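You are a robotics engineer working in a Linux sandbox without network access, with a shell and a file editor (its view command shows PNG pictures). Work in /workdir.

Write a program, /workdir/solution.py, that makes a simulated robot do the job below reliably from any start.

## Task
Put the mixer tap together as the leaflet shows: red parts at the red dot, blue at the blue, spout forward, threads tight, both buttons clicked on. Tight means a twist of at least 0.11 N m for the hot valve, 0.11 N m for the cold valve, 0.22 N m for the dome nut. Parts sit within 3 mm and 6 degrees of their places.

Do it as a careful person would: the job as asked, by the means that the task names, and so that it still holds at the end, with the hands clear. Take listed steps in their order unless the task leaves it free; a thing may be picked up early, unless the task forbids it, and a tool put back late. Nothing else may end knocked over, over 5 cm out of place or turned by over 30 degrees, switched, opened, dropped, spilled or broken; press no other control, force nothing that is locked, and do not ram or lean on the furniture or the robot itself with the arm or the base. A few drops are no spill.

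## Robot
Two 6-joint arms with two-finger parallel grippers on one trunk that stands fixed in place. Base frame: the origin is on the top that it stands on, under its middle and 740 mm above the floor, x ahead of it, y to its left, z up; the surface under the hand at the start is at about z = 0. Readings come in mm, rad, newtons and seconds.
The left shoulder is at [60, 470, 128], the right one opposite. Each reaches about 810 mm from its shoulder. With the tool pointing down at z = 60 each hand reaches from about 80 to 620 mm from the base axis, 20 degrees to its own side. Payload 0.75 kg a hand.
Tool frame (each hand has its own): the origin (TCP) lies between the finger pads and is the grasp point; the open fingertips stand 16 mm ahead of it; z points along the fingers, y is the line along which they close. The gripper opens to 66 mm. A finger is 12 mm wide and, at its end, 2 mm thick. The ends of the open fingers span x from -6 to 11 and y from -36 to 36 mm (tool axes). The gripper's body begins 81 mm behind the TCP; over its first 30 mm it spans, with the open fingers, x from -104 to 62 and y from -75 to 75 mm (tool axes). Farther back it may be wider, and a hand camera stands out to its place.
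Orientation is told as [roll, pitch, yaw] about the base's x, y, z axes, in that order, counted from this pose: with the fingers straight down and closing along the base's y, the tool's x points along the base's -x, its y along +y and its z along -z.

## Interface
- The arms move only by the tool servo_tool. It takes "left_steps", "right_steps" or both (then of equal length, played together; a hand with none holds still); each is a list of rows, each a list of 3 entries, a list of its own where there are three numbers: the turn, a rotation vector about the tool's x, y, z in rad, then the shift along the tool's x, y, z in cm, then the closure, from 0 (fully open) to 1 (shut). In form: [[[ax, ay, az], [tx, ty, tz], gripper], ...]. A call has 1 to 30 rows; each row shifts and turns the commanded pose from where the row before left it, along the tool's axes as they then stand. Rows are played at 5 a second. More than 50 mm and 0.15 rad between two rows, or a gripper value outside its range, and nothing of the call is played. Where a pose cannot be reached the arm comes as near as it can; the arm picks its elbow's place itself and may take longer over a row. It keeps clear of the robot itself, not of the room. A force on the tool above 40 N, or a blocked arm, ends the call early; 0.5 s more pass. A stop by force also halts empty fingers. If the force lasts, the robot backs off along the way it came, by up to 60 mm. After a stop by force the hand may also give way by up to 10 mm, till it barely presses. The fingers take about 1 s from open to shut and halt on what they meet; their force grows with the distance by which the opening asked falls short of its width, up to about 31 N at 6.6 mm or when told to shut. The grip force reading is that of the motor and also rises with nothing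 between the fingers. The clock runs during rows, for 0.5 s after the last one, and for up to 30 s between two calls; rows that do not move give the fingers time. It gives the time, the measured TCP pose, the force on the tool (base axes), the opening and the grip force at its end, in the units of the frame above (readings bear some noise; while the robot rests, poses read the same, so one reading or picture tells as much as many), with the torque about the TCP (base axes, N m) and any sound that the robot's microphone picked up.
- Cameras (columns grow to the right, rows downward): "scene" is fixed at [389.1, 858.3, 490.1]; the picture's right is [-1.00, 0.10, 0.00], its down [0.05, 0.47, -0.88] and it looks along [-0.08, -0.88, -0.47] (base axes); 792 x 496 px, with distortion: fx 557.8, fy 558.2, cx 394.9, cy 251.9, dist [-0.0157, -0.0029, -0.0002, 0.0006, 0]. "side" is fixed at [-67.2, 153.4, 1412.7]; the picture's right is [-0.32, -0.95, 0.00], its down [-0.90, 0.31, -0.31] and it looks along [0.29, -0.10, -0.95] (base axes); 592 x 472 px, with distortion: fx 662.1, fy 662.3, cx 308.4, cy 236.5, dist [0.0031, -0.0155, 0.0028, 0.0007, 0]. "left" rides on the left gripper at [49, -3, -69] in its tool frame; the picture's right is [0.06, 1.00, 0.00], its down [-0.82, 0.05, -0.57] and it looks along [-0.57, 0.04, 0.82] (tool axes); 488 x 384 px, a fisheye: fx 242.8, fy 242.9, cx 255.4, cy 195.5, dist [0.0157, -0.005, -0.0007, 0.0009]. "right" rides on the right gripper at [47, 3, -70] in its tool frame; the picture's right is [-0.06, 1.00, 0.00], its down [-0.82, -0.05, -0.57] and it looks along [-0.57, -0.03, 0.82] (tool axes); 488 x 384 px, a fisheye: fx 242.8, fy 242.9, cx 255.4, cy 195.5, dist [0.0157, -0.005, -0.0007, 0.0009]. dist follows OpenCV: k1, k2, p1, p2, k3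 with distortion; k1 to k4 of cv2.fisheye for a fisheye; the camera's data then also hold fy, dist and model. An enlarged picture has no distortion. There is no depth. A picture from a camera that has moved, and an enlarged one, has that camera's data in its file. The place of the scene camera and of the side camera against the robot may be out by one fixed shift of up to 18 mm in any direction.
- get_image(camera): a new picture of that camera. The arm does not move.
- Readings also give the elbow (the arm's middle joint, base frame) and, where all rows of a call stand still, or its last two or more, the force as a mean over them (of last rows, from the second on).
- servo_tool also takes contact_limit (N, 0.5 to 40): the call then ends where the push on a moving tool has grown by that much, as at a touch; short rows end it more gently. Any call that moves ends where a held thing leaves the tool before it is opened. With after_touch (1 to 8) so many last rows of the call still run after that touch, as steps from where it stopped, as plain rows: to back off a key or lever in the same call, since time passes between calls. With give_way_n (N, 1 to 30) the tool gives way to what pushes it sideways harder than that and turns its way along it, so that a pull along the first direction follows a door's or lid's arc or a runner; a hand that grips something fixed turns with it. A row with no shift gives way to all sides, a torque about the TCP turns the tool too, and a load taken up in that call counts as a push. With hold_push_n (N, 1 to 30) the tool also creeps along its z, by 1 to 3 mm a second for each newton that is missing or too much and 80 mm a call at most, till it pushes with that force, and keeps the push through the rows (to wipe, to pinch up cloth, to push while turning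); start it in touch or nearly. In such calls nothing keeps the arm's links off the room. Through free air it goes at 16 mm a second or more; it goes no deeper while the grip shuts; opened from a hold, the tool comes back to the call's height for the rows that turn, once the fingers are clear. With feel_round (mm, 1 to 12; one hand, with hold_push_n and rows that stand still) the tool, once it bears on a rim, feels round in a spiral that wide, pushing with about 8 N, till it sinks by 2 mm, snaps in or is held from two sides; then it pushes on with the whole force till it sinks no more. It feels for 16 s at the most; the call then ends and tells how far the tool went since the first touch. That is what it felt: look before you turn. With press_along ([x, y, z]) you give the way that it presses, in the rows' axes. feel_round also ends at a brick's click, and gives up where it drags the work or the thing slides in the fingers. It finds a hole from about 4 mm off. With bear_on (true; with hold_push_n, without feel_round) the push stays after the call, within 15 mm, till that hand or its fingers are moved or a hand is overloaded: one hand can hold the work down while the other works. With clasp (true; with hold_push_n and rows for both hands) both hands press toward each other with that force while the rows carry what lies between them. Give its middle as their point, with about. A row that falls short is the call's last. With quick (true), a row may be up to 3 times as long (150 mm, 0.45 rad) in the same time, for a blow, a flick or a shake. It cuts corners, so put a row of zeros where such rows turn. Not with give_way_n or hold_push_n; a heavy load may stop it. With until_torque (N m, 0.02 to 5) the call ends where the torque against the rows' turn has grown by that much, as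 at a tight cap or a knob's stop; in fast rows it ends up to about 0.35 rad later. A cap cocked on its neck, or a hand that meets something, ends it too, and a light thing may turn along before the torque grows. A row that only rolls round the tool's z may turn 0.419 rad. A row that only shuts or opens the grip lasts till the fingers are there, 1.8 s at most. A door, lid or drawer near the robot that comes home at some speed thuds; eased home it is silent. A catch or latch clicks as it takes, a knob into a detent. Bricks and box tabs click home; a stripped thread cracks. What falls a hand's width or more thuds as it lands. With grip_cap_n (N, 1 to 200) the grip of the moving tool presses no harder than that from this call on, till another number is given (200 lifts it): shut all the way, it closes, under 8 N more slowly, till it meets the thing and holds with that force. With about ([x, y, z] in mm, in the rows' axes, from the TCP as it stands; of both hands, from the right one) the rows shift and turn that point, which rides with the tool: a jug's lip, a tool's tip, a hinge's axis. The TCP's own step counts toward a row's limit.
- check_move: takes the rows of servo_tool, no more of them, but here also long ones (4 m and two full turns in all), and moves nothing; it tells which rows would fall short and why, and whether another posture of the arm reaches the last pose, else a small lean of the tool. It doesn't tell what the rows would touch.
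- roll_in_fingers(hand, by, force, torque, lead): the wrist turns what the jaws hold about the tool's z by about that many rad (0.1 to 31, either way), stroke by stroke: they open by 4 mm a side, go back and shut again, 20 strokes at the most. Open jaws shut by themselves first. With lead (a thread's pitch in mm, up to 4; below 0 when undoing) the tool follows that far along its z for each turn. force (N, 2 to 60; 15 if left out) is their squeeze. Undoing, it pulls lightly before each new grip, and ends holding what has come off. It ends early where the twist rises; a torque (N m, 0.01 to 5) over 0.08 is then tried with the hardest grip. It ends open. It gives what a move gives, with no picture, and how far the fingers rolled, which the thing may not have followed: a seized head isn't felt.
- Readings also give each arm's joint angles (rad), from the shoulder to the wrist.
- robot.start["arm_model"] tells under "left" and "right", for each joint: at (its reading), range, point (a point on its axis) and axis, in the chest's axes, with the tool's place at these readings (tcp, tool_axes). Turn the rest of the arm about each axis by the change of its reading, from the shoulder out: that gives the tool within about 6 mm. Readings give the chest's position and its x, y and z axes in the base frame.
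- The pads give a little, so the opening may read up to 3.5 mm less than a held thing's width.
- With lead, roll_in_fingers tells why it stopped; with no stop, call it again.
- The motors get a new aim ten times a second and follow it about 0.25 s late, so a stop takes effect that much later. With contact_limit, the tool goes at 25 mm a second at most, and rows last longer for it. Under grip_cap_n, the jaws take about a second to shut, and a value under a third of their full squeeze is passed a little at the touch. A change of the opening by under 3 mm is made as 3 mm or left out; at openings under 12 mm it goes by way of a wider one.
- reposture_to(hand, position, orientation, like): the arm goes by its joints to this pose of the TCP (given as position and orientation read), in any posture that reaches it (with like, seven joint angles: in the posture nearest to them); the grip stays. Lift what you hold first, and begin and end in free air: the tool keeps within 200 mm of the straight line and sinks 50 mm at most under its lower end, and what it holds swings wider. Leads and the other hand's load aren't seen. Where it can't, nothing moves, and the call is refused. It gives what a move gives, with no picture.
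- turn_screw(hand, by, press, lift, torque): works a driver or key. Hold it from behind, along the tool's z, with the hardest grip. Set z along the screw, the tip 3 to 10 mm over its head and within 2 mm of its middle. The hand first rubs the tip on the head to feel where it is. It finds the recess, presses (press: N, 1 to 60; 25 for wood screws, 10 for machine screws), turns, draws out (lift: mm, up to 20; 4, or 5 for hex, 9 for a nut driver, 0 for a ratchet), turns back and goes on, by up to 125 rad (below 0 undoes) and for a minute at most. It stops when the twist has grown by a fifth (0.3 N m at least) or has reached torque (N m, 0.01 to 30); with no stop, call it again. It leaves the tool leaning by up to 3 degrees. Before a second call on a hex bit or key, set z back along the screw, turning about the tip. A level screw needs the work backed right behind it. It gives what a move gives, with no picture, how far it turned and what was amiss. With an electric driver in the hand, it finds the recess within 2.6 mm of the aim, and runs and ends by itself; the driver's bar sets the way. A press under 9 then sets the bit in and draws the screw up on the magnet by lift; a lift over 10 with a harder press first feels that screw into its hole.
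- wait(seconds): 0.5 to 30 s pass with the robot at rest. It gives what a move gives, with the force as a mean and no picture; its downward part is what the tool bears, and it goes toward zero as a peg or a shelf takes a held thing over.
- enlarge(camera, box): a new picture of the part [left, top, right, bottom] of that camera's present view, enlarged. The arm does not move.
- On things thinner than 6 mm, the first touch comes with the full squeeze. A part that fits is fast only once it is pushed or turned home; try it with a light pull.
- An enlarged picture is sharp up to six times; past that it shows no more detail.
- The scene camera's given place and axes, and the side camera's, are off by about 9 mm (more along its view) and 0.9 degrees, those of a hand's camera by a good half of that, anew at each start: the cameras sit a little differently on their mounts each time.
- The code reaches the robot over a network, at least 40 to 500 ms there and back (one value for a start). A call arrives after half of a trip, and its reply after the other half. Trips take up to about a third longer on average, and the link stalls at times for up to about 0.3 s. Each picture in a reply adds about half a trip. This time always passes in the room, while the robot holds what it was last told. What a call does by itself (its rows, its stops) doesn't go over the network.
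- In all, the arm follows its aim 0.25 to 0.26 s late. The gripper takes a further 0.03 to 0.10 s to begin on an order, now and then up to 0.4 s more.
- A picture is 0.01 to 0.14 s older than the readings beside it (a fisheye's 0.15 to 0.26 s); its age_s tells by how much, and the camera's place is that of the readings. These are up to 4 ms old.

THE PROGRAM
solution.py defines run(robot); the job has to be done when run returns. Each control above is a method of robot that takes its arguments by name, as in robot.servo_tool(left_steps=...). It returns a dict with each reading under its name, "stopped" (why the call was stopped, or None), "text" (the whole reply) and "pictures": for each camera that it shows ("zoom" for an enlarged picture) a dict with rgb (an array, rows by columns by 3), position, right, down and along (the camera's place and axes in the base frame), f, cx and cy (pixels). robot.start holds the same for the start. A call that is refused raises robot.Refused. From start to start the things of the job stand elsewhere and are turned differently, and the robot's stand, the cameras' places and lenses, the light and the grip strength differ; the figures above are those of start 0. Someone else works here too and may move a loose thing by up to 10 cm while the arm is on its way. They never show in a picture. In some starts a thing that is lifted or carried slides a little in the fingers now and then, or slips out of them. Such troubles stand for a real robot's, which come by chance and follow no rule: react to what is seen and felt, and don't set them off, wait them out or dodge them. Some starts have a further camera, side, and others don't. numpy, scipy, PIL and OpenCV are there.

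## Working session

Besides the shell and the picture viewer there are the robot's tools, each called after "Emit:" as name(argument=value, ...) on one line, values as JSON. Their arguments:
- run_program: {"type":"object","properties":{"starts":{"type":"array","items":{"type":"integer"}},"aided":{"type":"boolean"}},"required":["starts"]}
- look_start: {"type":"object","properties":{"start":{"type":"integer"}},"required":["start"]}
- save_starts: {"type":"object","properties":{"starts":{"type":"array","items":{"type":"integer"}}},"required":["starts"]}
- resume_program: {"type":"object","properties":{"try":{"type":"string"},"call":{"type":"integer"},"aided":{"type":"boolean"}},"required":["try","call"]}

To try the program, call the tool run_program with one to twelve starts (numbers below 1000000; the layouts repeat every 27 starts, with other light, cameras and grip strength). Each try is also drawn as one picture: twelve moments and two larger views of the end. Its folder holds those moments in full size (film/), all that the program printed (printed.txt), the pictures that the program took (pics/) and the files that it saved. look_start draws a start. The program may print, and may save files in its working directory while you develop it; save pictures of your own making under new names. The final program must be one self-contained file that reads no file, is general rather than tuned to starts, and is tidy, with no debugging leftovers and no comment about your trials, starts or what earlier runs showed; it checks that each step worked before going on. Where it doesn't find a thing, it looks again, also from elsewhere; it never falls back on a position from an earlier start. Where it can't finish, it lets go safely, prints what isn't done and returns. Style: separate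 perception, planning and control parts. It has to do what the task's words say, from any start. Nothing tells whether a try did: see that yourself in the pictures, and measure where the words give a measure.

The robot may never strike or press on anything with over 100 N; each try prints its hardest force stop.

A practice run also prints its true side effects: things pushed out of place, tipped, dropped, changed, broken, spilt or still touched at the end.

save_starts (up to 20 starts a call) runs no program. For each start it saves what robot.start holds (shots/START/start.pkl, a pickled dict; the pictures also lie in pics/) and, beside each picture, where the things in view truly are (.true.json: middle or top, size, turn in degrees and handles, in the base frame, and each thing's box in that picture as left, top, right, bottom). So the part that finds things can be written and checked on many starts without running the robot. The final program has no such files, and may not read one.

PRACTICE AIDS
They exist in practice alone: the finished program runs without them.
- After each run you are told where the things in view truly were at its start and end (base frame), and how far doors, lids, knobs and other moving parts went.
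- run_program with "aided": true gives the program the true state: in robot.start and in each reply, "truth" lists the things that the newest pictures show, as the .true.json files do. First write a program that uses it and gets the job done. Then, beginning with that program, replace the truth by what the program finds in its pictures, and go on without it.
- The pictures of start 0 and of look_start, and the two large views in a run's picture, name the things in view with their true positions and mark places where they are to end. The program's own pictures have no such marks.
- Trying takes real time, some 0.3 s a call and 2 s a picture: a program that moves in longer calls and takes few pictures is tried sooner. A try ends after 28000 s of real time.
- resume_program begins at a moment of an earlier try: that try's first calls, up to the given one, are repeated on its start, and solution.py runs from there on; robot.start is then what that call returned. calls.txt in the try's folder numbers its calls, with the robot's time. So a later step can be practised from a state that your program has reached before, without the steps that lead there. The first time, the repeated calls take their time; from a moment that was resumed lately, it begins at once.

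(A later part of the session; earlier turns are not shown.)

Emit:
run_program(starts=[2,10,19])

```text
start 2: the program ran to its end; ended at 2472 s after 1536 calls; force stops 0; side effects: none; picture: runs/025_start2/film.png
truly, at the start (base frame, mm): tap body middle [274.0, 25.0, 68.0], turned -137.0 degrees; valve shroud middle [331.0, 452.0, 22.0], turned 38.0 degrees; cross handle middle [226.0, 278.0, 18.0], turned 28.0 degrees; glide ring middle [443.0, 384.0, 19.0], turned -90.0 degrees; valve shroud middle [344.0, -243.0, 22.0], turned -175.0 degrees; cross handle middle [193.0, -171.0, 18.0], turned -19.0 degrees; glide ring middle [427.0, -290.0, 19.0], turned -85.0 degrees; check valve middle [378.0, 262.0, 32.0], turned -59.0 degrees; swivel spout middle [290.0, -346.0, 51.0], turned -85.0 degrees; hot valve middle [330.0, 301.0, 19.0], turned 103.0 degrees; hot button middle [256.0, 434.0, 15.0], turned 32.0 degrees; cold valve middle [285.0, -234.0, 19.0], turned 145.0 degrees; cold button middle [168.0, -337.0, 15.0], turned -46.0 degrees; dome nut middle [434.0, 446.0, 25.0], turned 72.0 degrees; drying board middle [319.0, -263.0, 21.0], turned -85.0 degrees; drying board middle [338.0, 348.0, 10.0], turned -90.0 degrees
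truly, at the end (base frame, mm): tap body middle [230.0, 30.0, 68.0], turned -139.0 degrees; valve shroud middle [297.0, 89.0, 96.0], turned -5.0 degrees; cross handle middle [298.0, 90.0, 119.0], turned -46.0 degrees; glide ring middle [230.0, 30.0, 77.0], turned -109.0 degrees; valve shroud middle [161.0, -29.0, 96.0], turned 178.0 degrees; cross handle middle [161.0, -29.0, 119.0], turned 41.0 degrees; glide ring middle [230.0, 29.0, 120.0], turned -55.0 degrees; check valve middle [230.0, 30.0, 124.0], turned -99.0 degrees; swivel spout middle [183.0, 84.0, 123.0], turned -139.0 degrees; hot valve middle [298.0, 89.0, 99.0], turned 42.0 degrees; hot button middle [307.0, 79.0, 134.0], turned -17.0 degrees; cold valve middle [162.0, -29.0, 99.0], turned -88.0 degrees; cold button middle [165.0, -336.0, 15.0], turned -47.0 degrees; dome nut middle [230.0, 30.0, 140.0], turned -5.0 degrees; drying board middle [337.0, 348.0, 10.0], turned -90.0 degrees; drying board middle [316.0, -264.0, 21.0], turned -85.0 degrees
Trying again: the tap body is not where it was
Trying again: the lower glide ring is not in its seat
Trying again: the fingers did not close on it
Trying again: the hot shroud lies otherwise than was planned for
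Trying again: the cold shroud is not in its seat
Trying again: the hot button is not on the tap
Trying again: the hot button is not to be found
Trying again: the hot button is not to be found
Trying again: the hot button is not to be found
Trying again: the hot button is not to be found
Trying again: the hot button is not to be found
Trying again: the hot button is not to be found
Giving up: the hot button is not to be found
Not done: hot button, cold button
calls 1536 real 2478 s

start 10: the program ran to its end; ended at 1141 s after 761 calls; force stops 0; side effects: none; picture: runs/025_start10/film.png
truly, at the start (base frame, mm): tap body middle [351.0, -3.0, 68.0], turned 173.0 degrees; valve shroud middle [464.0, 395.0, 22.0], turned 124.0 degrees; cross handle middle [133.0, 167.0, 10.0], turned 46.0 degrees; glide ring middle [486.0, 313.0, 19.0], turned -89.0 degrees; valve shroud middle [532.0, -478.0, 22.0], turned -159.0 degrees; cross handle middle [245.0, -211.0, 10.0], turned -95.0 degrees; glide ring middle [486.0, -423.0, 19.0], turned -86.0 degrees; check valve middle [348.0, 164.0, 32.0], turned -89.0 degrees; swivel spout middle [348.0, -476.0, 51.0], turned -86.0 degrees; hot valve middle [331.0, 371.0, 19.0], turned -125.0 degrees; hot button middle [276.0, 223.0, 15.0], turned 89.0 degrees; cold valve middle [412.0, -381.0, 19.0], turned 109.0 degrees; cold button middle [234.0, -353.0, 15.0], turned -11.0 degrees; dome nut middle [510.0, 198.0, 25.0], turned -89.0 degrees; drying board middle [382.0, 275.0, 10.0], turned -89.0 degrees; drying board middle [379.0, -394.0, 21.0], turned -86.0 degrees
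truly, at the end (base frame, mm): tap body middle [252.0, -44.0, 68.0], turned 176.0 degrees; valve shroud middle [464.0, 395.0, 22.0], turned 124.0 degrees; cross handle middle [133.0, 167.0, 10.0], turned 46.0 degrees; glide ring middle [252.0, -44.0, 121.0], turned -164.0 degrees; valve shroud middle [531.0, -479.0, 22.0], turned -159.0 degrees; cross handle middle [245.0, -211.0, 10.0], turned -95.0 degrees; glide ring middle [252.0, -44.0, 78.0], turned 2.0 degrees; check valve middle [252.0, -44.0, 124.0], turned -112.0 degrees; swivel spout middle [256.0, 29.0, 121.0], turned 176.0 degrees; hot valve middle [342.0, -50.0, 99.0], turned 51.0 degrees; hot button middle [276.0, 223.0, 15.0], turned 89.0 degrees; cold valve middle [162.0, -37.0, 99.0], turned -63.0 degrees; cold button middle [233.0, -352.0, 15.0], turned -11.0 degrees; dome nut middle [510.0, 198.0, 25.0], turned -89.0 degrees; drying board middle [377.0, -394.0, 21.0], turned -86.0 degrees; drying board middle [382.0, 275.0, 10.0], turned -89.0 degrees
Trying again: stopped in row 17 (left hand): the arm was blocked; the commanded pose is now the measured one
Trying again: stopped in row 5 (left hand): the held thing left the tool; the commanded pose is now the measured one
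Trying again: the tap body is not where it was
Trying again: the lower glide ring is not in its seat
Trying again: the lower glide ring is not in its seat
Trying again: the lower glide ring is not in its seat
Trying again: the lower glide ring is not in its seat
Trying again: the lower glide ring is not in its seat
Trying again: the upper glide ring is not in its seat
Trying again: the upper glide ring is not in its seat
Trying again: the upper glide ring is not in its seat
Trying again: the upper glide ring is not in its seat
Trying again: the upper glide ring is not in its seat
Trying again: the upper glide ring is not in its seat
Trying again: the upper glide ring is not in its seat
Giving up: the upper glide ring is not in its seat
Not done: upper glide ring, dome nut, hot shroud, cold shroud, hot handle, cold handle, hot button, cold button
calls 761 real 1199 s

start 19: the program ran to its end; ended at 969 s after 674 calls; force stops 0; side effects: none; picture: runs/025_start19/film.png
truly, at the start (base frame, mm): tap body middle [331.0, 43.0, 68.0], turned -165.0 degrees; valve shroud middle [395.0, 362.0, 22.0], turned -15.0 degrees; cross handle middle [121.0, 351.0, 10.0], turned -9.0 degrees; glide ring middle [489.0, 398.0, 19.0], turned -93.0 degrees; valve shroud middle [411.0, -172.0, 22.0], turned -158.0 degrees; cross handle middle [220.0, -180.0, 18.0], turned 36.0 degrees; glide ring middle [467.0, -240.0, 19.0], turned -74.0 degrees; check valve middle [368.0, 469.0, 32.0], turned 23.0 degrees; swivel spout middle [343.0, -320.0, 51.0], turned -74.0 degrees; hot valve middle [515.0, 265.0, 19.0], turned -105.0 degrees; hot button middle [307.0, 344.0, 15.0], turned 61.0 degrees; cold valve middle [481.0, -180.0, 19.0], turned 77.0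 degrees; cold button middle [265.0, -289.0, 15.0], turned -166.0 degrees; dome nut middle [495.0, 493.0, 22.0], turned 18.0 degrees; drying board middle [356.0, -233.0, 21.0], turned -74.0 degrees; drying board middle [383.0, 367.0, 10.0], turned -93.0 degrees
truly, at the end (base frame, mm): tap body middle [246.0, 27.0, 68.0], turned -160.0 degrees; valve shroud middle [395.0, 362.0, 22.0], turned -15.0 degrees; cross handle middle [121.0, 351.0, 10.0], turned -9.0 degrees; glide ring middle [246.0, 27.0, 78.0], turned -171.0 degrees; valve shroud middle [410.0, -173.0, 22.0], turned -158.0 degrees; cross handle middle [219.0, -180.0, 18.0], turned 36.0 degrees; glide ring middle [245.0, 27.0, 121.0], turned -117.0 degrees; check valve middle [246.0, 27.0, 124.0], turned -51.0 degrees; swivel spout middle [237.0, 98.0, 121.0], turned -172.0 degrees; hot valve middle [330.0, 58.0, 99.0], turned 39.0 degrees; hot button middle [307.0, 344.0, 15.0], turned 61.0 degrees; cold valve middle [162.0, -5.0, 99.0], turned -7.0 degrees; cold button middle [263.0, -289.0, 15.0], turned -167.0 degrees; dome nut middle [494.0, 493.0, 22.0], turned 18.0 degrees; drying board middle [382.0, 367.0, 10.0], turned -93.0 degrees; drying board middle [354.0, -234.0, 21.0], turned -75.0 degrees
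Trying again: stopped in row 14 (left hand): the arm was blocked; the commanded pose is now the measured one
Trying again: the tap body is not where it was
Trying again: the lower glide ring is not in its seat
Trying again: the upper glide ring is not in its seat
Trying again: the upper glide ring is not in its seat
Trying again: the upper glide ring is not in its seat
Trying again: the upper glide ring is not in its seat
Trying again: the upper glide ring is not in its seat
Trying again: the upper glide ring is not in its seat
Trying again: the upper glide ring is not in its seat
Giving up: the upper glide ring is not in its seat
Not done: upper glide ring, dome nut, hot shroud, cold shroud, hot handle, cold handle, hot button, cold button
calls 674 real 1040 s
```

```bash
cd /workdir/runs && grep -n "=====\|PRINT\|HEARD\|STOPPED" 025_start2/log.txt | cut -c1-150; sed -n '1,60p' 025_start2/log.txt | cut -c1-190
```

```text
23:[87 172s] ===== install hot valve real 172
69:[155 268s] STOPPED stopped in row 14 (left hand): the torque grew by the amount asked; the commanded pose is now the me
77:[162 273s] ===== install cold valve real 267
129:[242 407s] STOPPED stopped in row 5 (left hand): the torque grew by the amount asked; the commanded pose is now the mea
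135:[249 412s] PRINT Trying again: the tap body is not where it was
138:[254 419s] ===== install cold valve real 434
146:[266 441s] STOPPED stopped in row 2 (right hand): the torque grew by the amount asked; the commanded pose is now the me
154:[273 446s] ===== install check valve real 465
175:[300 483s] ===== install lower glide ring real 503
196:[327 518s] PRINT Trying again: the lower glide ring is not in its seat
199:[330 521s] ===== install lower glide ring real 541
226:[363 554s] ===== install spout real 579
247:[389 596s] ===== install upper glide ring real 621
268:[412 625s] ===== install dome nut real 652
314:[486 746s] STOPPED stopped in row 11 (left hand): the torque grew by the amount asked; the commanded pose is now the me
333:[509 773s] ===== install hot shroud real 882
338:[517 787s] PRINT Trying again: the fingers did not close on it
341:[520 790s] ===== install hot shroud real 896
344:[522 792s] PRINT Trying again: the hot shroud lies otherwise than was planned for
347:[525 796s] ===== install hot shroud real 901
374:[559 833s] ===== install cold shroud real 968
395:[587 870s] PRINT Trying again: the cold shroud is not in its seat
398:[590 874s] ===== install cold shroud real 1017
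419:[617 901s] ===== install hot handle real 1061
442:[646 940s] ===== install cold handle real 1117
465:[674 977s] ===== install hot button real 1177
491:[705 1016s] PRINT Trying again: the hot button is not on the tap
494:[708 1020s] ===== install hot button real 1260
536:[822 1219s] PRINT Trying again: the hot button is not to be found
539:[825 1222s] ===== install hot button real 1423
581:[940 1430s] PRINT Trying again: the hot button is not to be found
584:[943 1434s] ===== install hot button real 1601
626:[1058 1641s] PRINT Trying again: the hot button is not to be found
628:[1059 1642s] ===== install hot button real 1780
672:[1177 1845s] PRINT Trying again: the hot button is not to be found
675:[1180 1848s] ===== install hot button real 1937
718:[1297 2050s] PRINT Trying again: the hot button is not to be found
720:[1298 2051s] ===== install hot button real 2094
763:[1414 2254s] PRINT Trying again: the hot button is not to be found
766:[1417 2258s] ===== install hot button real 2273
808:[1532 2465s] PRINT Giving up: the hot button is not to be found
811:[1536 2472s] PRINT Not done: hot button, cold button
812:[1536 2472s] PRINT calls 1536 real 2478 s
[40 89s] inspect [ 431.  -296.5   20. ] -> ('lower glide ring', array([ 434.7, -287.4,   15.8]), 0) ['ring 0.85 321', 'shroud 0.40 128', 'spout 0.42 119']
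[43 93s] inspect [ 384.1 -351.5   20. ] -> ('spout', array([ 370. , -338.5,    4.4]), 2) ['spout 0.76 230', 'nut 0.64 209', 'shroud 0.46 134']
[45 97s] inspect [ 355. -241.   20.] -> ('hot shroud', array([ 351.8, -241. ,    7.7]), 0) ['shroud 0.83 276', 'nut 0.47 147', 'ring 0.26 96']
[47 101s] inspect [ 281.  -225.1   20. ] -> ('cold valve', array([ 262.8, -209.9,   19.4]), 91) ['valve 0.82 234', 'button 0.58 60', 'shroud 0.30 64']
[49 104s] inspect [ 200.2 -175.1   20. ] -> ('hot handle', array([ 201.6, -168.4,    8.1]), 0) ['handle 0.67 223', 'nut 0.40 101', 'shroud 0.39 89']
[51 109s] inspect [ 179.3 -335.5   20. ] -> ('cold button', array([ 176.1, -335.1,    7.9]), 0) ['button 0.83 108', 'shroud 0.37 95', 'nut 0.32 92']
[53 114s] inspect [ 173.3 -436.5   20. ] -> None ['shroud 0.40 91', 'nut 0.29 81', 'handle 0.12 39']
[55 117s] inspect [ 175.8 -497.8   20. ] -> None ['nut 0.34 97', 'shroud 0.27 81', 'handle 0.12 39']
[58 125s] inspect [234.4 281.1  20. ] -> ('cold handle', array([234.6, 280.5,   6.8]), 1) ['handle 0.66 224', 'nut 0.42 110', 'shroud 0.41 93']
[60 128s] inspect [332.4 320.1  20. ] -> ('hot valve', array([329.9, 340.3,  19. ]), 90) ['valve 0.81 241', 'nut 0.42 112', 'button 0.58 60']
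[62 132s] inspect [383.2 262.2  20. ] -> ('check valve', array([386.8, 264.2,   7.7]), 1) ['check valve 0.74 124', 'nut 0.31 77', 'ring 0.25 90']
[64 136s] inspect [437.8 378.8  20. ] -> ('upper glide ring', array([449.7, 388.4,  15.9]), 0) ['ring 0.86 324', 'shroud 0.38 118', 'nut 0.38 93']
[66 139s] inspect [450.1 446.5  20. ] -> ('dome nut', array([441.1, 450.1,   7.8]), 0) ['nut 0.83 248', 'shroud 0.32 102', 'ring 0.26 100']
[68 142s] inspect [344.1 449.2  20. ] -> ('cold shroud', array([335. , 456.2,   7.9]), 0) ['shroud 0.79 260', 'nut 0.45 137', 'ring 0.25 94']
[70 145s] inspect [265.4 435.8  20. ] -> ('hot button', array([260.5, 438. ,   8. ]), 0) ['button 0.80 105', 'shroud 0.43 124', 'nut 0.38 121']
[70 145s] == draw_in real 146
[73 154s]    tap 0.73 539 [ 0.7 -2.6  0.9 -0.2  0.1  0.1] at [284.2  25.3   0.9]
[77 158s]   trim [-0.2 -1.1] l w58.0 F[-1.5, 3.4, 1.9]
[79 160s]   grip 0 l w41.2 F[-0.4, -0.5, 6.1]
[79 160s]   closed off by [ 0.1 -1.3 -0.7 -0.1 -0.4  0.5]
[84 170s]   grip 54 l w54.4 F[-2.4, 3.9, -0.9]
[87 172s]    tap 0.75 595 [-3.  -1.2  2.5 -0.1 -0.1 -3.5] at [253.2  15.4   2.5]
[87 172s] ===== install hot valve real 172
[87 172s]  pick hot valve left at [329.9 340.3  19. ] tilt 90 hold (26, 6) lean 65 open 40
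[89 179s]    fit valve 0.85 255 [-3.4  0.6 -1.4 -0.6  0.4 -0.2]
[91 181s]   trim [-0.2 -0.4] l w40.4 F[1.0, -1.1, 0.6]
[93 184s]   grip 0 l w24.0 F[1.7, -1.1, 5.1]
[93 184s]   closed off by [-1.2  1.4 -1.  -0.1  0.   0. ]
[94 185s] == offer  hot valve real 183
[98 193s]    tap 0.71 352 [-3.9  0.9 -4.8 -0.5  0.4 -0.1] at [249.4  16.3  -2.4]
[98 193s]    fit valve 0.84 220 [-0.5  0.6  0.3 -0.2  0.8  0.1]
[98 193s]   in hand l w24.0 F[0.6, -0.6, 2.0] lie [-1.8 -0.3 47.3] tilt 0.6 yaw 89
[101 194s]    tap 0.68 293 [-0.3 -0.3  0.  -0.   0.1 -0. ] at [249.1  16.   -2.3]
[101 194s]    fit valve 0.88 230 [-0.3 -0.2  0.1  0.1 -0.  -0.1]
[101 194s]   in hand l w24.0 F[1.8, -0.7, 1.7] lie [-0.1 -0.7 26. ] tilt 0.3 yaw 89
[103 196s]   trim [ 0.2 -0.3] l w24.0 F[-3.7, 3.3, 0.9] lie [ 0.4 -0.  24.3] tilt 0.4 yaw 90
[105 198s]    fit valve 0.93 179 [-0.2  0.5 -0.  -0.1  0.2  0.6]
[105 198s]   in hand l w24.0 F[0.7, -0.1, 1.7] lie [ 0.3 -1.2  8.5] tilt 0.3 yaw 90
[107 200s]   push 2.0 l w24.0 F[4.5, -3.0, 3.8] lie [ 0.7 -0.9  7.7] tilt 0.3 yaw 90
[109 202s]   grip 36 l w36.0 F[-2.2, 1.1, -0.7]
[112 204s]    tap 0.77 435 [ 0.   0.4  0.6 -0.1 -0.  -0.1] at [249.1  16.4  -1.7]
[112 204s]    fit valve 0.82 194 [ 0.8  0.8  7.1  0.1 -0.   0.4]
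[112 204s]   on tap hot valve [ 0.  -1.   7.1] tilt 0.1 yaw 90
[112 204s] == screw hot valve real 204
[114 209s]    fit valve 0.85 172 [ 1.1  1.7  2.   0.1 -0.1  0.3]
[116 212s]   roll -0.00 wrist -2.28 twist -0.14 T -0.02 z 119.0 w 39.0
[117 212s]    fit valve 0.84 177 [ 0.  -0.1  0.3  0.1  0.  -0.1]
[120 215s]   trim [-0.  -0.4] l w39.0 F[-2.4, 3.8, 0.1]
[121 216s]   grip 0 l w21.0 F[-1.4, 2.9, 1.2]
[122 217s]   push 2.0 l w21.0 F[-1.1, 1.6, -2.7]
[123 222s]   roll 4.98 wrist 2.69 twist 0.01 T 0.01 z 107.2 w 21.0
[125 224s]   grip 37 l w37.0 F[0.5, 0.0, 0.0]
[127 227s]    fit valve 0.80 179 [ 0.6  1.6 -0.3 -0.6 -1.1  4. ]
[131 231s]   trim [-0. -0.] l w37.0 F[1.4, -3.3, -0.9]
[132 232s]   grip 0 l w21.0 F[2.1, -3.4, 0.7]
[133 233s]   push 2.0 l w21.0 F[1.1, -0.4, 2.6]
[134 238s]   roll 5.31 wrist 2.69 twist 0.03 T 0.07 z 105.0 w 21.0
[136 240s]   grip 37 l w37.0 F[-0.2, 0.4, -0.9]
[138 243s]    fit valve 0.76 183 [ 0.4  1.4 -0.7 -0.9  0.2  0.5]
[141 246s]   trim [ 0.3 -0.3] l w37.0 F[5.2, -7.1, -1.6]
```

View /workdir/runs/025_start2/film.png

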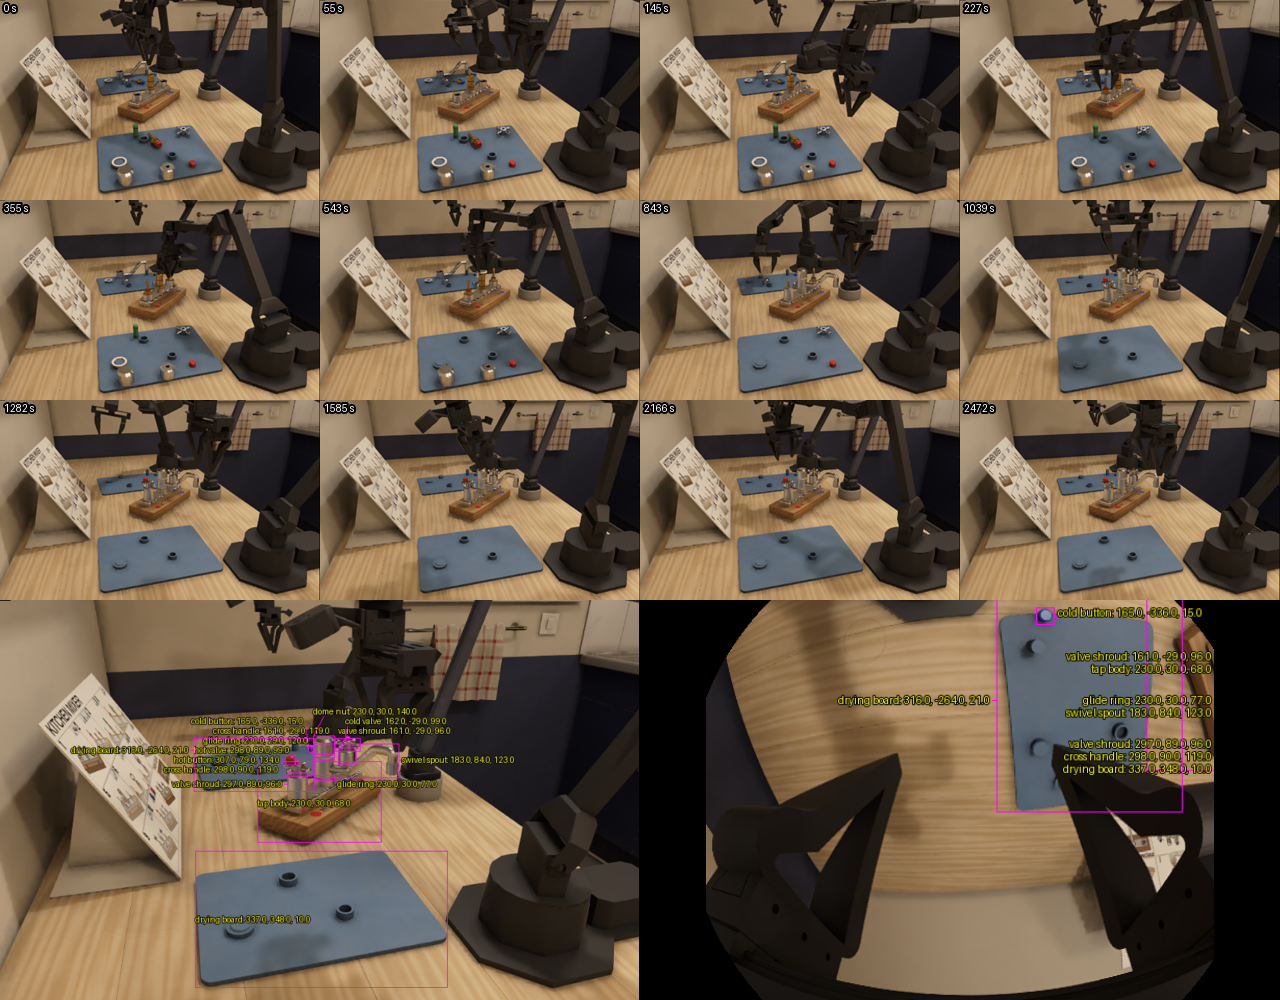

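```bash
cd /workdir; ls; wc -l src/*; cat src/i_job.py
```

```text
build.py
dev
pics
runs
shots
solution.py
src
start0
tmp
   289 src/a_geom.py
   217 src/b_pic.py
   177 src/c_models.py
   231 src/d_find.py
   145 src/e_kin.py
   431 src/f_plan.py
   165 src/g_arm.py
   254 src/h_look.py
   315 src/i_job.py
  2224 total
# ======================================================================================
# Control: the job
# ======================================================================================


class Fitter:
    """Puts the tap together, checking each step and trying it again if it did not work."""

    ATTEMPTS = 8
    PECKS = [np.zeros(3), np.zeros(3), *(1.4 * level(k * 2.1 + k // 3) for k in range(6))]
    WRIST_BACK, WRIST_ON = -2.45, 2.7

    def __init__(self, robot):
        self.troubles = (Trouble, robot.Refused)
        self.crew = Crew(robot)
        self.scene, self.eyes = self.crew.scene, Lookout(self.crew)
        self.planner = Planner(self.scene, self.crew.arms)

    def run(self):
        try:
            self.persist(self.eyes.calibrate)
            self.persist(self.eyes.survey)
            self.persist(self.draw_in)
            for part in self.scene.parts:
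                self.persist(self.install, part)
                if part.kind is NUT:
                    self.persist(self.aim_spout)
            self.persist(self.aim_spout)
        except self.troubles as trouble:
            print(f"Giving up: {trouble}")
        self.stand_clear()
        left = [part.name for part in self.scene.parts if not part.done]
        print("Not done: " + ", ".join(left) if left else "The tap is put together.")

    def persist(self, step, *arguments):
        for attempt in range(self.ATTEMPTS):
            try:
                if attempt:
                    self.recover()
                return step(*arguments)
            except self.troubles as trouble:
                if attempt == self.ATTEMPTS - 1:
                    raise
                print(f"Trying again: {trouble}")

    def recover(self):
        """Notes what has been dropped, and takes the hands off the work."""
        for arm in self.crew.arms:
            if arm in self.crew.parked:
                continue
            arm.relax()
            if arm.part and not GRIPS[arm.part.kind].fits(arm.opening):
                arm.part.last, arm.part = arm.load[:3, 3], None
            if arm.part:
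                self.lift(arm)
            elif arm.pose[2, 3] < 185:
                arm.grip(arm.opening + 10 if arm.closure == 1 else arm.opening)
                arm.move(backed(arm.pose, STANDOFF))
        if self.scene.lost and not self.holder():
            self.eyes.find_body(self.eyes.body_views())
        elif self.scene.lost:
            self.set_down(self.holder())
            self.eyes.find_body(self.eyes.body_views())

    def stand_clear(self):
        for step in (self.recover, lambda: self.holder() and self.set_down(self.holder()),
                     *(lambda arm=arm: self.crew.park(arm) for arm in self.crew.arms)):
            try:
                step()
            except self.troubles as trouble:
                print(f"While standing clear: {trouble}")

    def holder(self):
        return next((arm for arm in self.crew.arms if arm.part), None)

    # ---- taking and letting go

    def approach(self, arm, tool, grasp, standoff=STANDOFF):
        arm.spread(grasp.opening)
        self.crew.travel(arm, backed(tool, standoff))

    def close_on(self, arm, tool, grip):
        arm.move(backed(tool, 18))
        arm.trim(EZ * 18, tool[:3, 3], 0.8, 3)
        arm.move(tool, 8, learn=False)
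        short = (tool - arm.pose)[:3, 3] @ tool[:3, 2]
        if short > 1.2:
            arm.move(backed(tool, -short), 8, learn=False)
        arm.grip(0)
        if not grip.fits(arm.opening):
            raise Trouble("the fingers did not close on it")

    def let_go(self, arm, grip, distance=STANDOFF):
        arm.relax()
        if arm.part:
            arm.part.pose, arm.part = arm.load, None
        arm.grip(grip.width + 12)
        arm.move(backed(arm.pose, distance), 10)

    def lift(self, arm):
        """Raises the held part off the ground, or off the tap."""
        lie = self.scene.lie(arm.part, arm.load)
        rise = arm.part.clear + 12 - lie[2, 3] if norm(lie[:2, 3]) < 25 else min(35, 110 - arm.load[2, 3])
        if rise > 0:
            arm.move(moved(arm.pose, EZ * rise), 8)

    def pick(self, arm, part, grasp):
        planned = self.scene.settle(part.kind, part.pose, 4)
        self.approach(arm, planned @ grasp.pose, grasp)
        self.eyes.see(arm, part)
        pose = self.scene.settle(part.kind, part.pose, 4)
        change = difference(planned, pose)
        if norm(change[:3]) > 10 or norm(change[3:]) > 0.2:
            raise Trouble(f"the {part.name} lies otherwise than was planned for")
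        self.close_on(arm, (moved(part.pose, EZ * (pose - part.pose)[2, 3] / 2)) @ grasp.pose, GRIPS[part.kind])
        arm.part, arm.held, part.pose = part, inverse(arm.pose) @ part.pose, None
        arm.held[1, 3] -= apply(arm.held, EZ * grasp.hold[0])[1]
        self.lift(arm)

    def set_down(self, arm):
        part, obstacles = arm.part, self.scene.obstacles(arm.part)
        spots = self.planner.free_spots(part, obstacles, arm.load[:3, 3])
        _, pose = self.planner.setting_down(arm, part, arm.held, spots, obstacles)
        if pose is None:
            raise Trouble(f"there is no room to set the {part.name} down")
        self.crew.travel(arm, moved(pose @ inverse(arm.held), EZ * 30))
        self.eyes.in_hand(arm, arm.look() if part.kind is SPOUT else arm.look(apply(arm.load, part.kind.centre), 50))
        arm.move(moved(pose @ inverse(arm.held), EZ * 8), 8)
        arm.move(moved(pose @ inverse(arm.held), EZ * -4), 4, learn=False)
        self.let_go(arm, GRIPS[part.kind])

    def fetch(self, part):
        """Takes the part, or one like it, in a grip that can mount it; sets it down otherwise first if none can."""
        for _ in range(4):
            alike = [other for other in self.scene.loose() if other.sort == part.sort and other.pose is not None]
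            if not alike:
                self.eyes.locate(part)
                alike = [part]
            on_tap = part.pose is not None and norm(self.scene.lie(part, part.pose)[:2, 3]) < 25
            (cost, choice), source = min(((self.planner.mounting(part, other), other) for other in ([part] if on_tap else alike)),
                                         key=lambda option: option[0][0])
            part.pose, source.pose = source.pose, part.pose
            part.last, source.last = source.last, part.last
            staged_cost, staged = self.planner.staging(part) if cost > 10 else (np.inf, None)
            if cost < staged_cost + 3:
                self.pick(choice[0], part, choice[1])
                return choice[0]
            if staged is None:
                break
            self.pick(staged[0], part, staged[1])
            self.set_down(staged[0])
            self.eyes.see(staged[0], part)
        part.pose, part.last = None, part.pose[:3, 3]
        raise Trouble(f"no hand can take the {part.name} to its place")

    # ---- mounting

    def draw_in(self):
        """Slides the bare body to where both hands reach it well."""
        goal = self.planner.body_goal()
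        if goal is self.scene.body:
            return
        _, choice = self.planner.take(BODY, self.scene.body, COLLAR_GRIP.from_above, self.scene.obstacles(BODY),
                                      lambda arm, grasp: approach_cost(arm.model, goal @ grasp.pose, 85), 85)
        if choice is None:
            return
        arm, grasp = choice
        self.approach(arm, self.scene.body @ grasp.pose, grasp, 85)
        self.eyes.tap(arm, apply(self.scene.body, EZ * 90), 60)
        self.close_on(arm, self.scene.body @ grasp.pose, COLLAR_GRIP)
        held, way = inverse(arm.pose) @ self.scene.body, (goal - self.scene.body)[:3, 3] * [1, 1, 0]
        tool = moved(arm.pose, way)
        self.scene.lost = True
        arm.move(tool, 8, learn=False)
        arm.move(moved(tool, (tool - arm.pose)[:3, 3].clip(-25, 25) * [1, 1, 0]), 6, learn=False)
        arm.relax()
        self.scene.body, self.scene.lost = flat(arm.pose @ held), False
        self.let_go(arm, COLLAR_GRIP, 85)
        self.eyes.tap(arm, apply(self.scene.body, EZ * 90), 60)

    def install(self, part):
        if self.holder() or part.pose is None or not self.started(part):
            arm = self.holder() or self.fetch(part)
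            self.offer(arm, part)
            self.eyes.on_tap(arm, part)
        if part.torque and self.started(part):
            self.eyes.on_tap(self.screw(part), part)
        if part.pose is None:
            raise Trouble(f"the {part.name} is not on the tap")
        lie = self.scene.lie(part, part.pose)
        if lie[2, 3] > 2.2 or norm(lie[:2, 3]) > 2.5 or tilt_of(lie) > 0.1:
            raise Trouble(f"the {part.name} is not in its seat")
        part.mounted, part.pose, part.done = part.seat @ frame(about_z(heading(lie[:3, 0]))), None, True

    def started(self, part):
        """Whether a threaded part stands on its thread."""
        if not part.torque or part.pose is None:
            return False
        lie = self.scene.lie(part, part.pose)
        return lie[2, 3] < part.entry - 2 and norm(lie[:2, 3]) < 4 and tilt_of(lie) < 0.15

    def offer(self, arm, part):
        """Brings the held part over its seat, finds the way in, lets it down and lets go."""
        _, pose = self.planner.seating(arm, part, arm.held, self.scene.obstacles(part))
        if pose is None:
            self.set_down(arm)
            raise Trouble(f"the {part.name} has to be taken otherwise")
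        spin = frame(self.scene.lie(part, pose))

        def at(height):
            return self.scene.seat(part) @ shift(z=height) @ spin @ inverse(arm.held)

        self.crew.travel(arm, at(part.clear + 20))
        self.eyes.over_tap(arm)
        for offset in self.PECKS:
            arm.move(at(part.clear + 6), 8)
            if part.clear > part.entry:
                arm.move(at(part.entry + 5), 6)
            self.eyes.over_tap(arm)
            seat = self.scene.seat(part)
            arm.trim(apply(arm.held, part.mouth), apply(seat, part.mouth + EZ * part.entry) + offset)
            depth = self.scene.lie(part, arm.load)[2, 3] - part.entry + 11
            arm.move(moved(arm.pose, -depth * seat[:3, 2]), 3, learn=False)
            self.eyes.in_hand(arm, arm.look() if part.kind is SPOUT else arm.look(apply(arm.load, EZ * 12), 45))
            lie = self.scene.lie(part, arm.load)
            if lie[2, 3] < part.entry - 3.5 and tilt_of(lie) < 0.15:
                break
        else:
            raise Trouble(f"the {part.name} does not go on")
        if lie[2, 3] > 4:
            arm.move(at(4 if part.torque else -1), 5, learn=False)
        self.press(arm, part)
        self.let_go(arm, GRIPS[part.kind], max(STANDOFF, part.clear + 5))

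    def press(self, arm, part):
        for force in np.arange(min(4, part.force), part.force + 1, 4):
            clicks = arm.clicks
            stopped = arm.push(-EZ * force, arm.held[:3, 3])
            if stopped or arm.clicks > clicks:
                break

    def screw(self, part):
        """Turns a part home from above, stroke by stroke, till its twist is reached; gives the arm."""
        grip, seat = TURNING_GRIPS[part.kind], self.scene.seat(part)
        lie = self.scene.lie(part, part.pose)
        part.pose = seat @ frame(about_z(heading(lie[:3, 0])), EZ * lie[2, 3])
        _, choice = self.planner.take(part.kind.shape, part.pose, grip.from_above, self.scene.obstacles(part), rise=55)
        if choice is None:
            raise Trouble(f"no hand reaches the {part.name} from above")
        arm, grasp = choice

        def start():
            tools = [part.pose @ grasp.pose for grasp in grip.from_above]
            return min(tools, key=lambda tool: abs(arm.model.wrist_for(tool) - self.WRIST_BACK))

        self.approach(arm, start(), grasp, 55)
        self.eyes.turned(arm, part)
        arm.move(backed(start(), 8))
        for stroke in range(10):
            arm.roll(arm.model.wrist_for(start()) - arm.wrist)
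            self.eyes.turned(arm, part)
            tool = start()
            arm.move(tool, 8)
            arm.trim(np.zeros(3), tool[:3, 3])
            arm.grip(0)
            if not grip.fits(arm.opening):
                raise Trouble(f"the fingers did not close on the {part.name}")
            held = inverse(arm.pose) @ part.pose
            arm.push(-2 * EZ)
            far = self.scene.lie(part, part.pose)[2, 3] > 4.5
            tight = (arm.roll(self.WRIST_ON - arm.wrist, 0.3 if far else 0.1, until_torque=part.torque / 2)
                     and self.tighten(arm, part.torque))
            part.pose = arm.pose @ held
            arm.relax()
            arm.grip(grip.width + 14)
            if tight:
                arm.move(backed(arm.pose, 55))
                return arm
        raise Trouble(f"the {part.name} does not come tight")

    def tighten(self, arm, torque):
        for _ in range(16):
            if arm.wrist > 3.0 or arm.roll(0.03):
                break
            if arm.twist > torque:
                return True
        return False

    def aim_spout(self):
        """Swings the spout by its outlet till it points forward."""
        spout = next(part for part in self.scene.parts if part.kind is SPOUT)
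        spout.done = False
        for _ in range(4):
            error = self.eyes.spout_heading(spout)
            if abs(error) < 0.045:
                spout.done = True
                return
            pose = self.scene.where(spout)
            _, choice = self.planner.take(SPOUT.shape, pose, OUTLET_GRIP.from_above, self.scene.obstacles(spout),
                                          lambda arm, grasp: approach_cost(arm.model, self.scene.seat(spout) @ grasp.pose))
            if choice is None:
                raise Trouble("no hand reaches the spout")
            arm, grasp = choice
            self.approach(arm, pose @ grasp.pose, grasp)
            self.close_on(arm, pose @ grasp.pose, OUTLET_GRIP)
            held = inverse(arm.pose) @ pose
            steps = int(abs(error) / 0.04) + 1
            for k in range(steps):
                arm.move(pose @ turn(-EZ * error * (k + 1) / steps) @ inverse(held), 4, learn=False)
            self.let_go(arm, OUTLET_GRIP)
        raise Trouble("the spout does not stay forward")


def run(robot):
    Fitter(robot).run()
```

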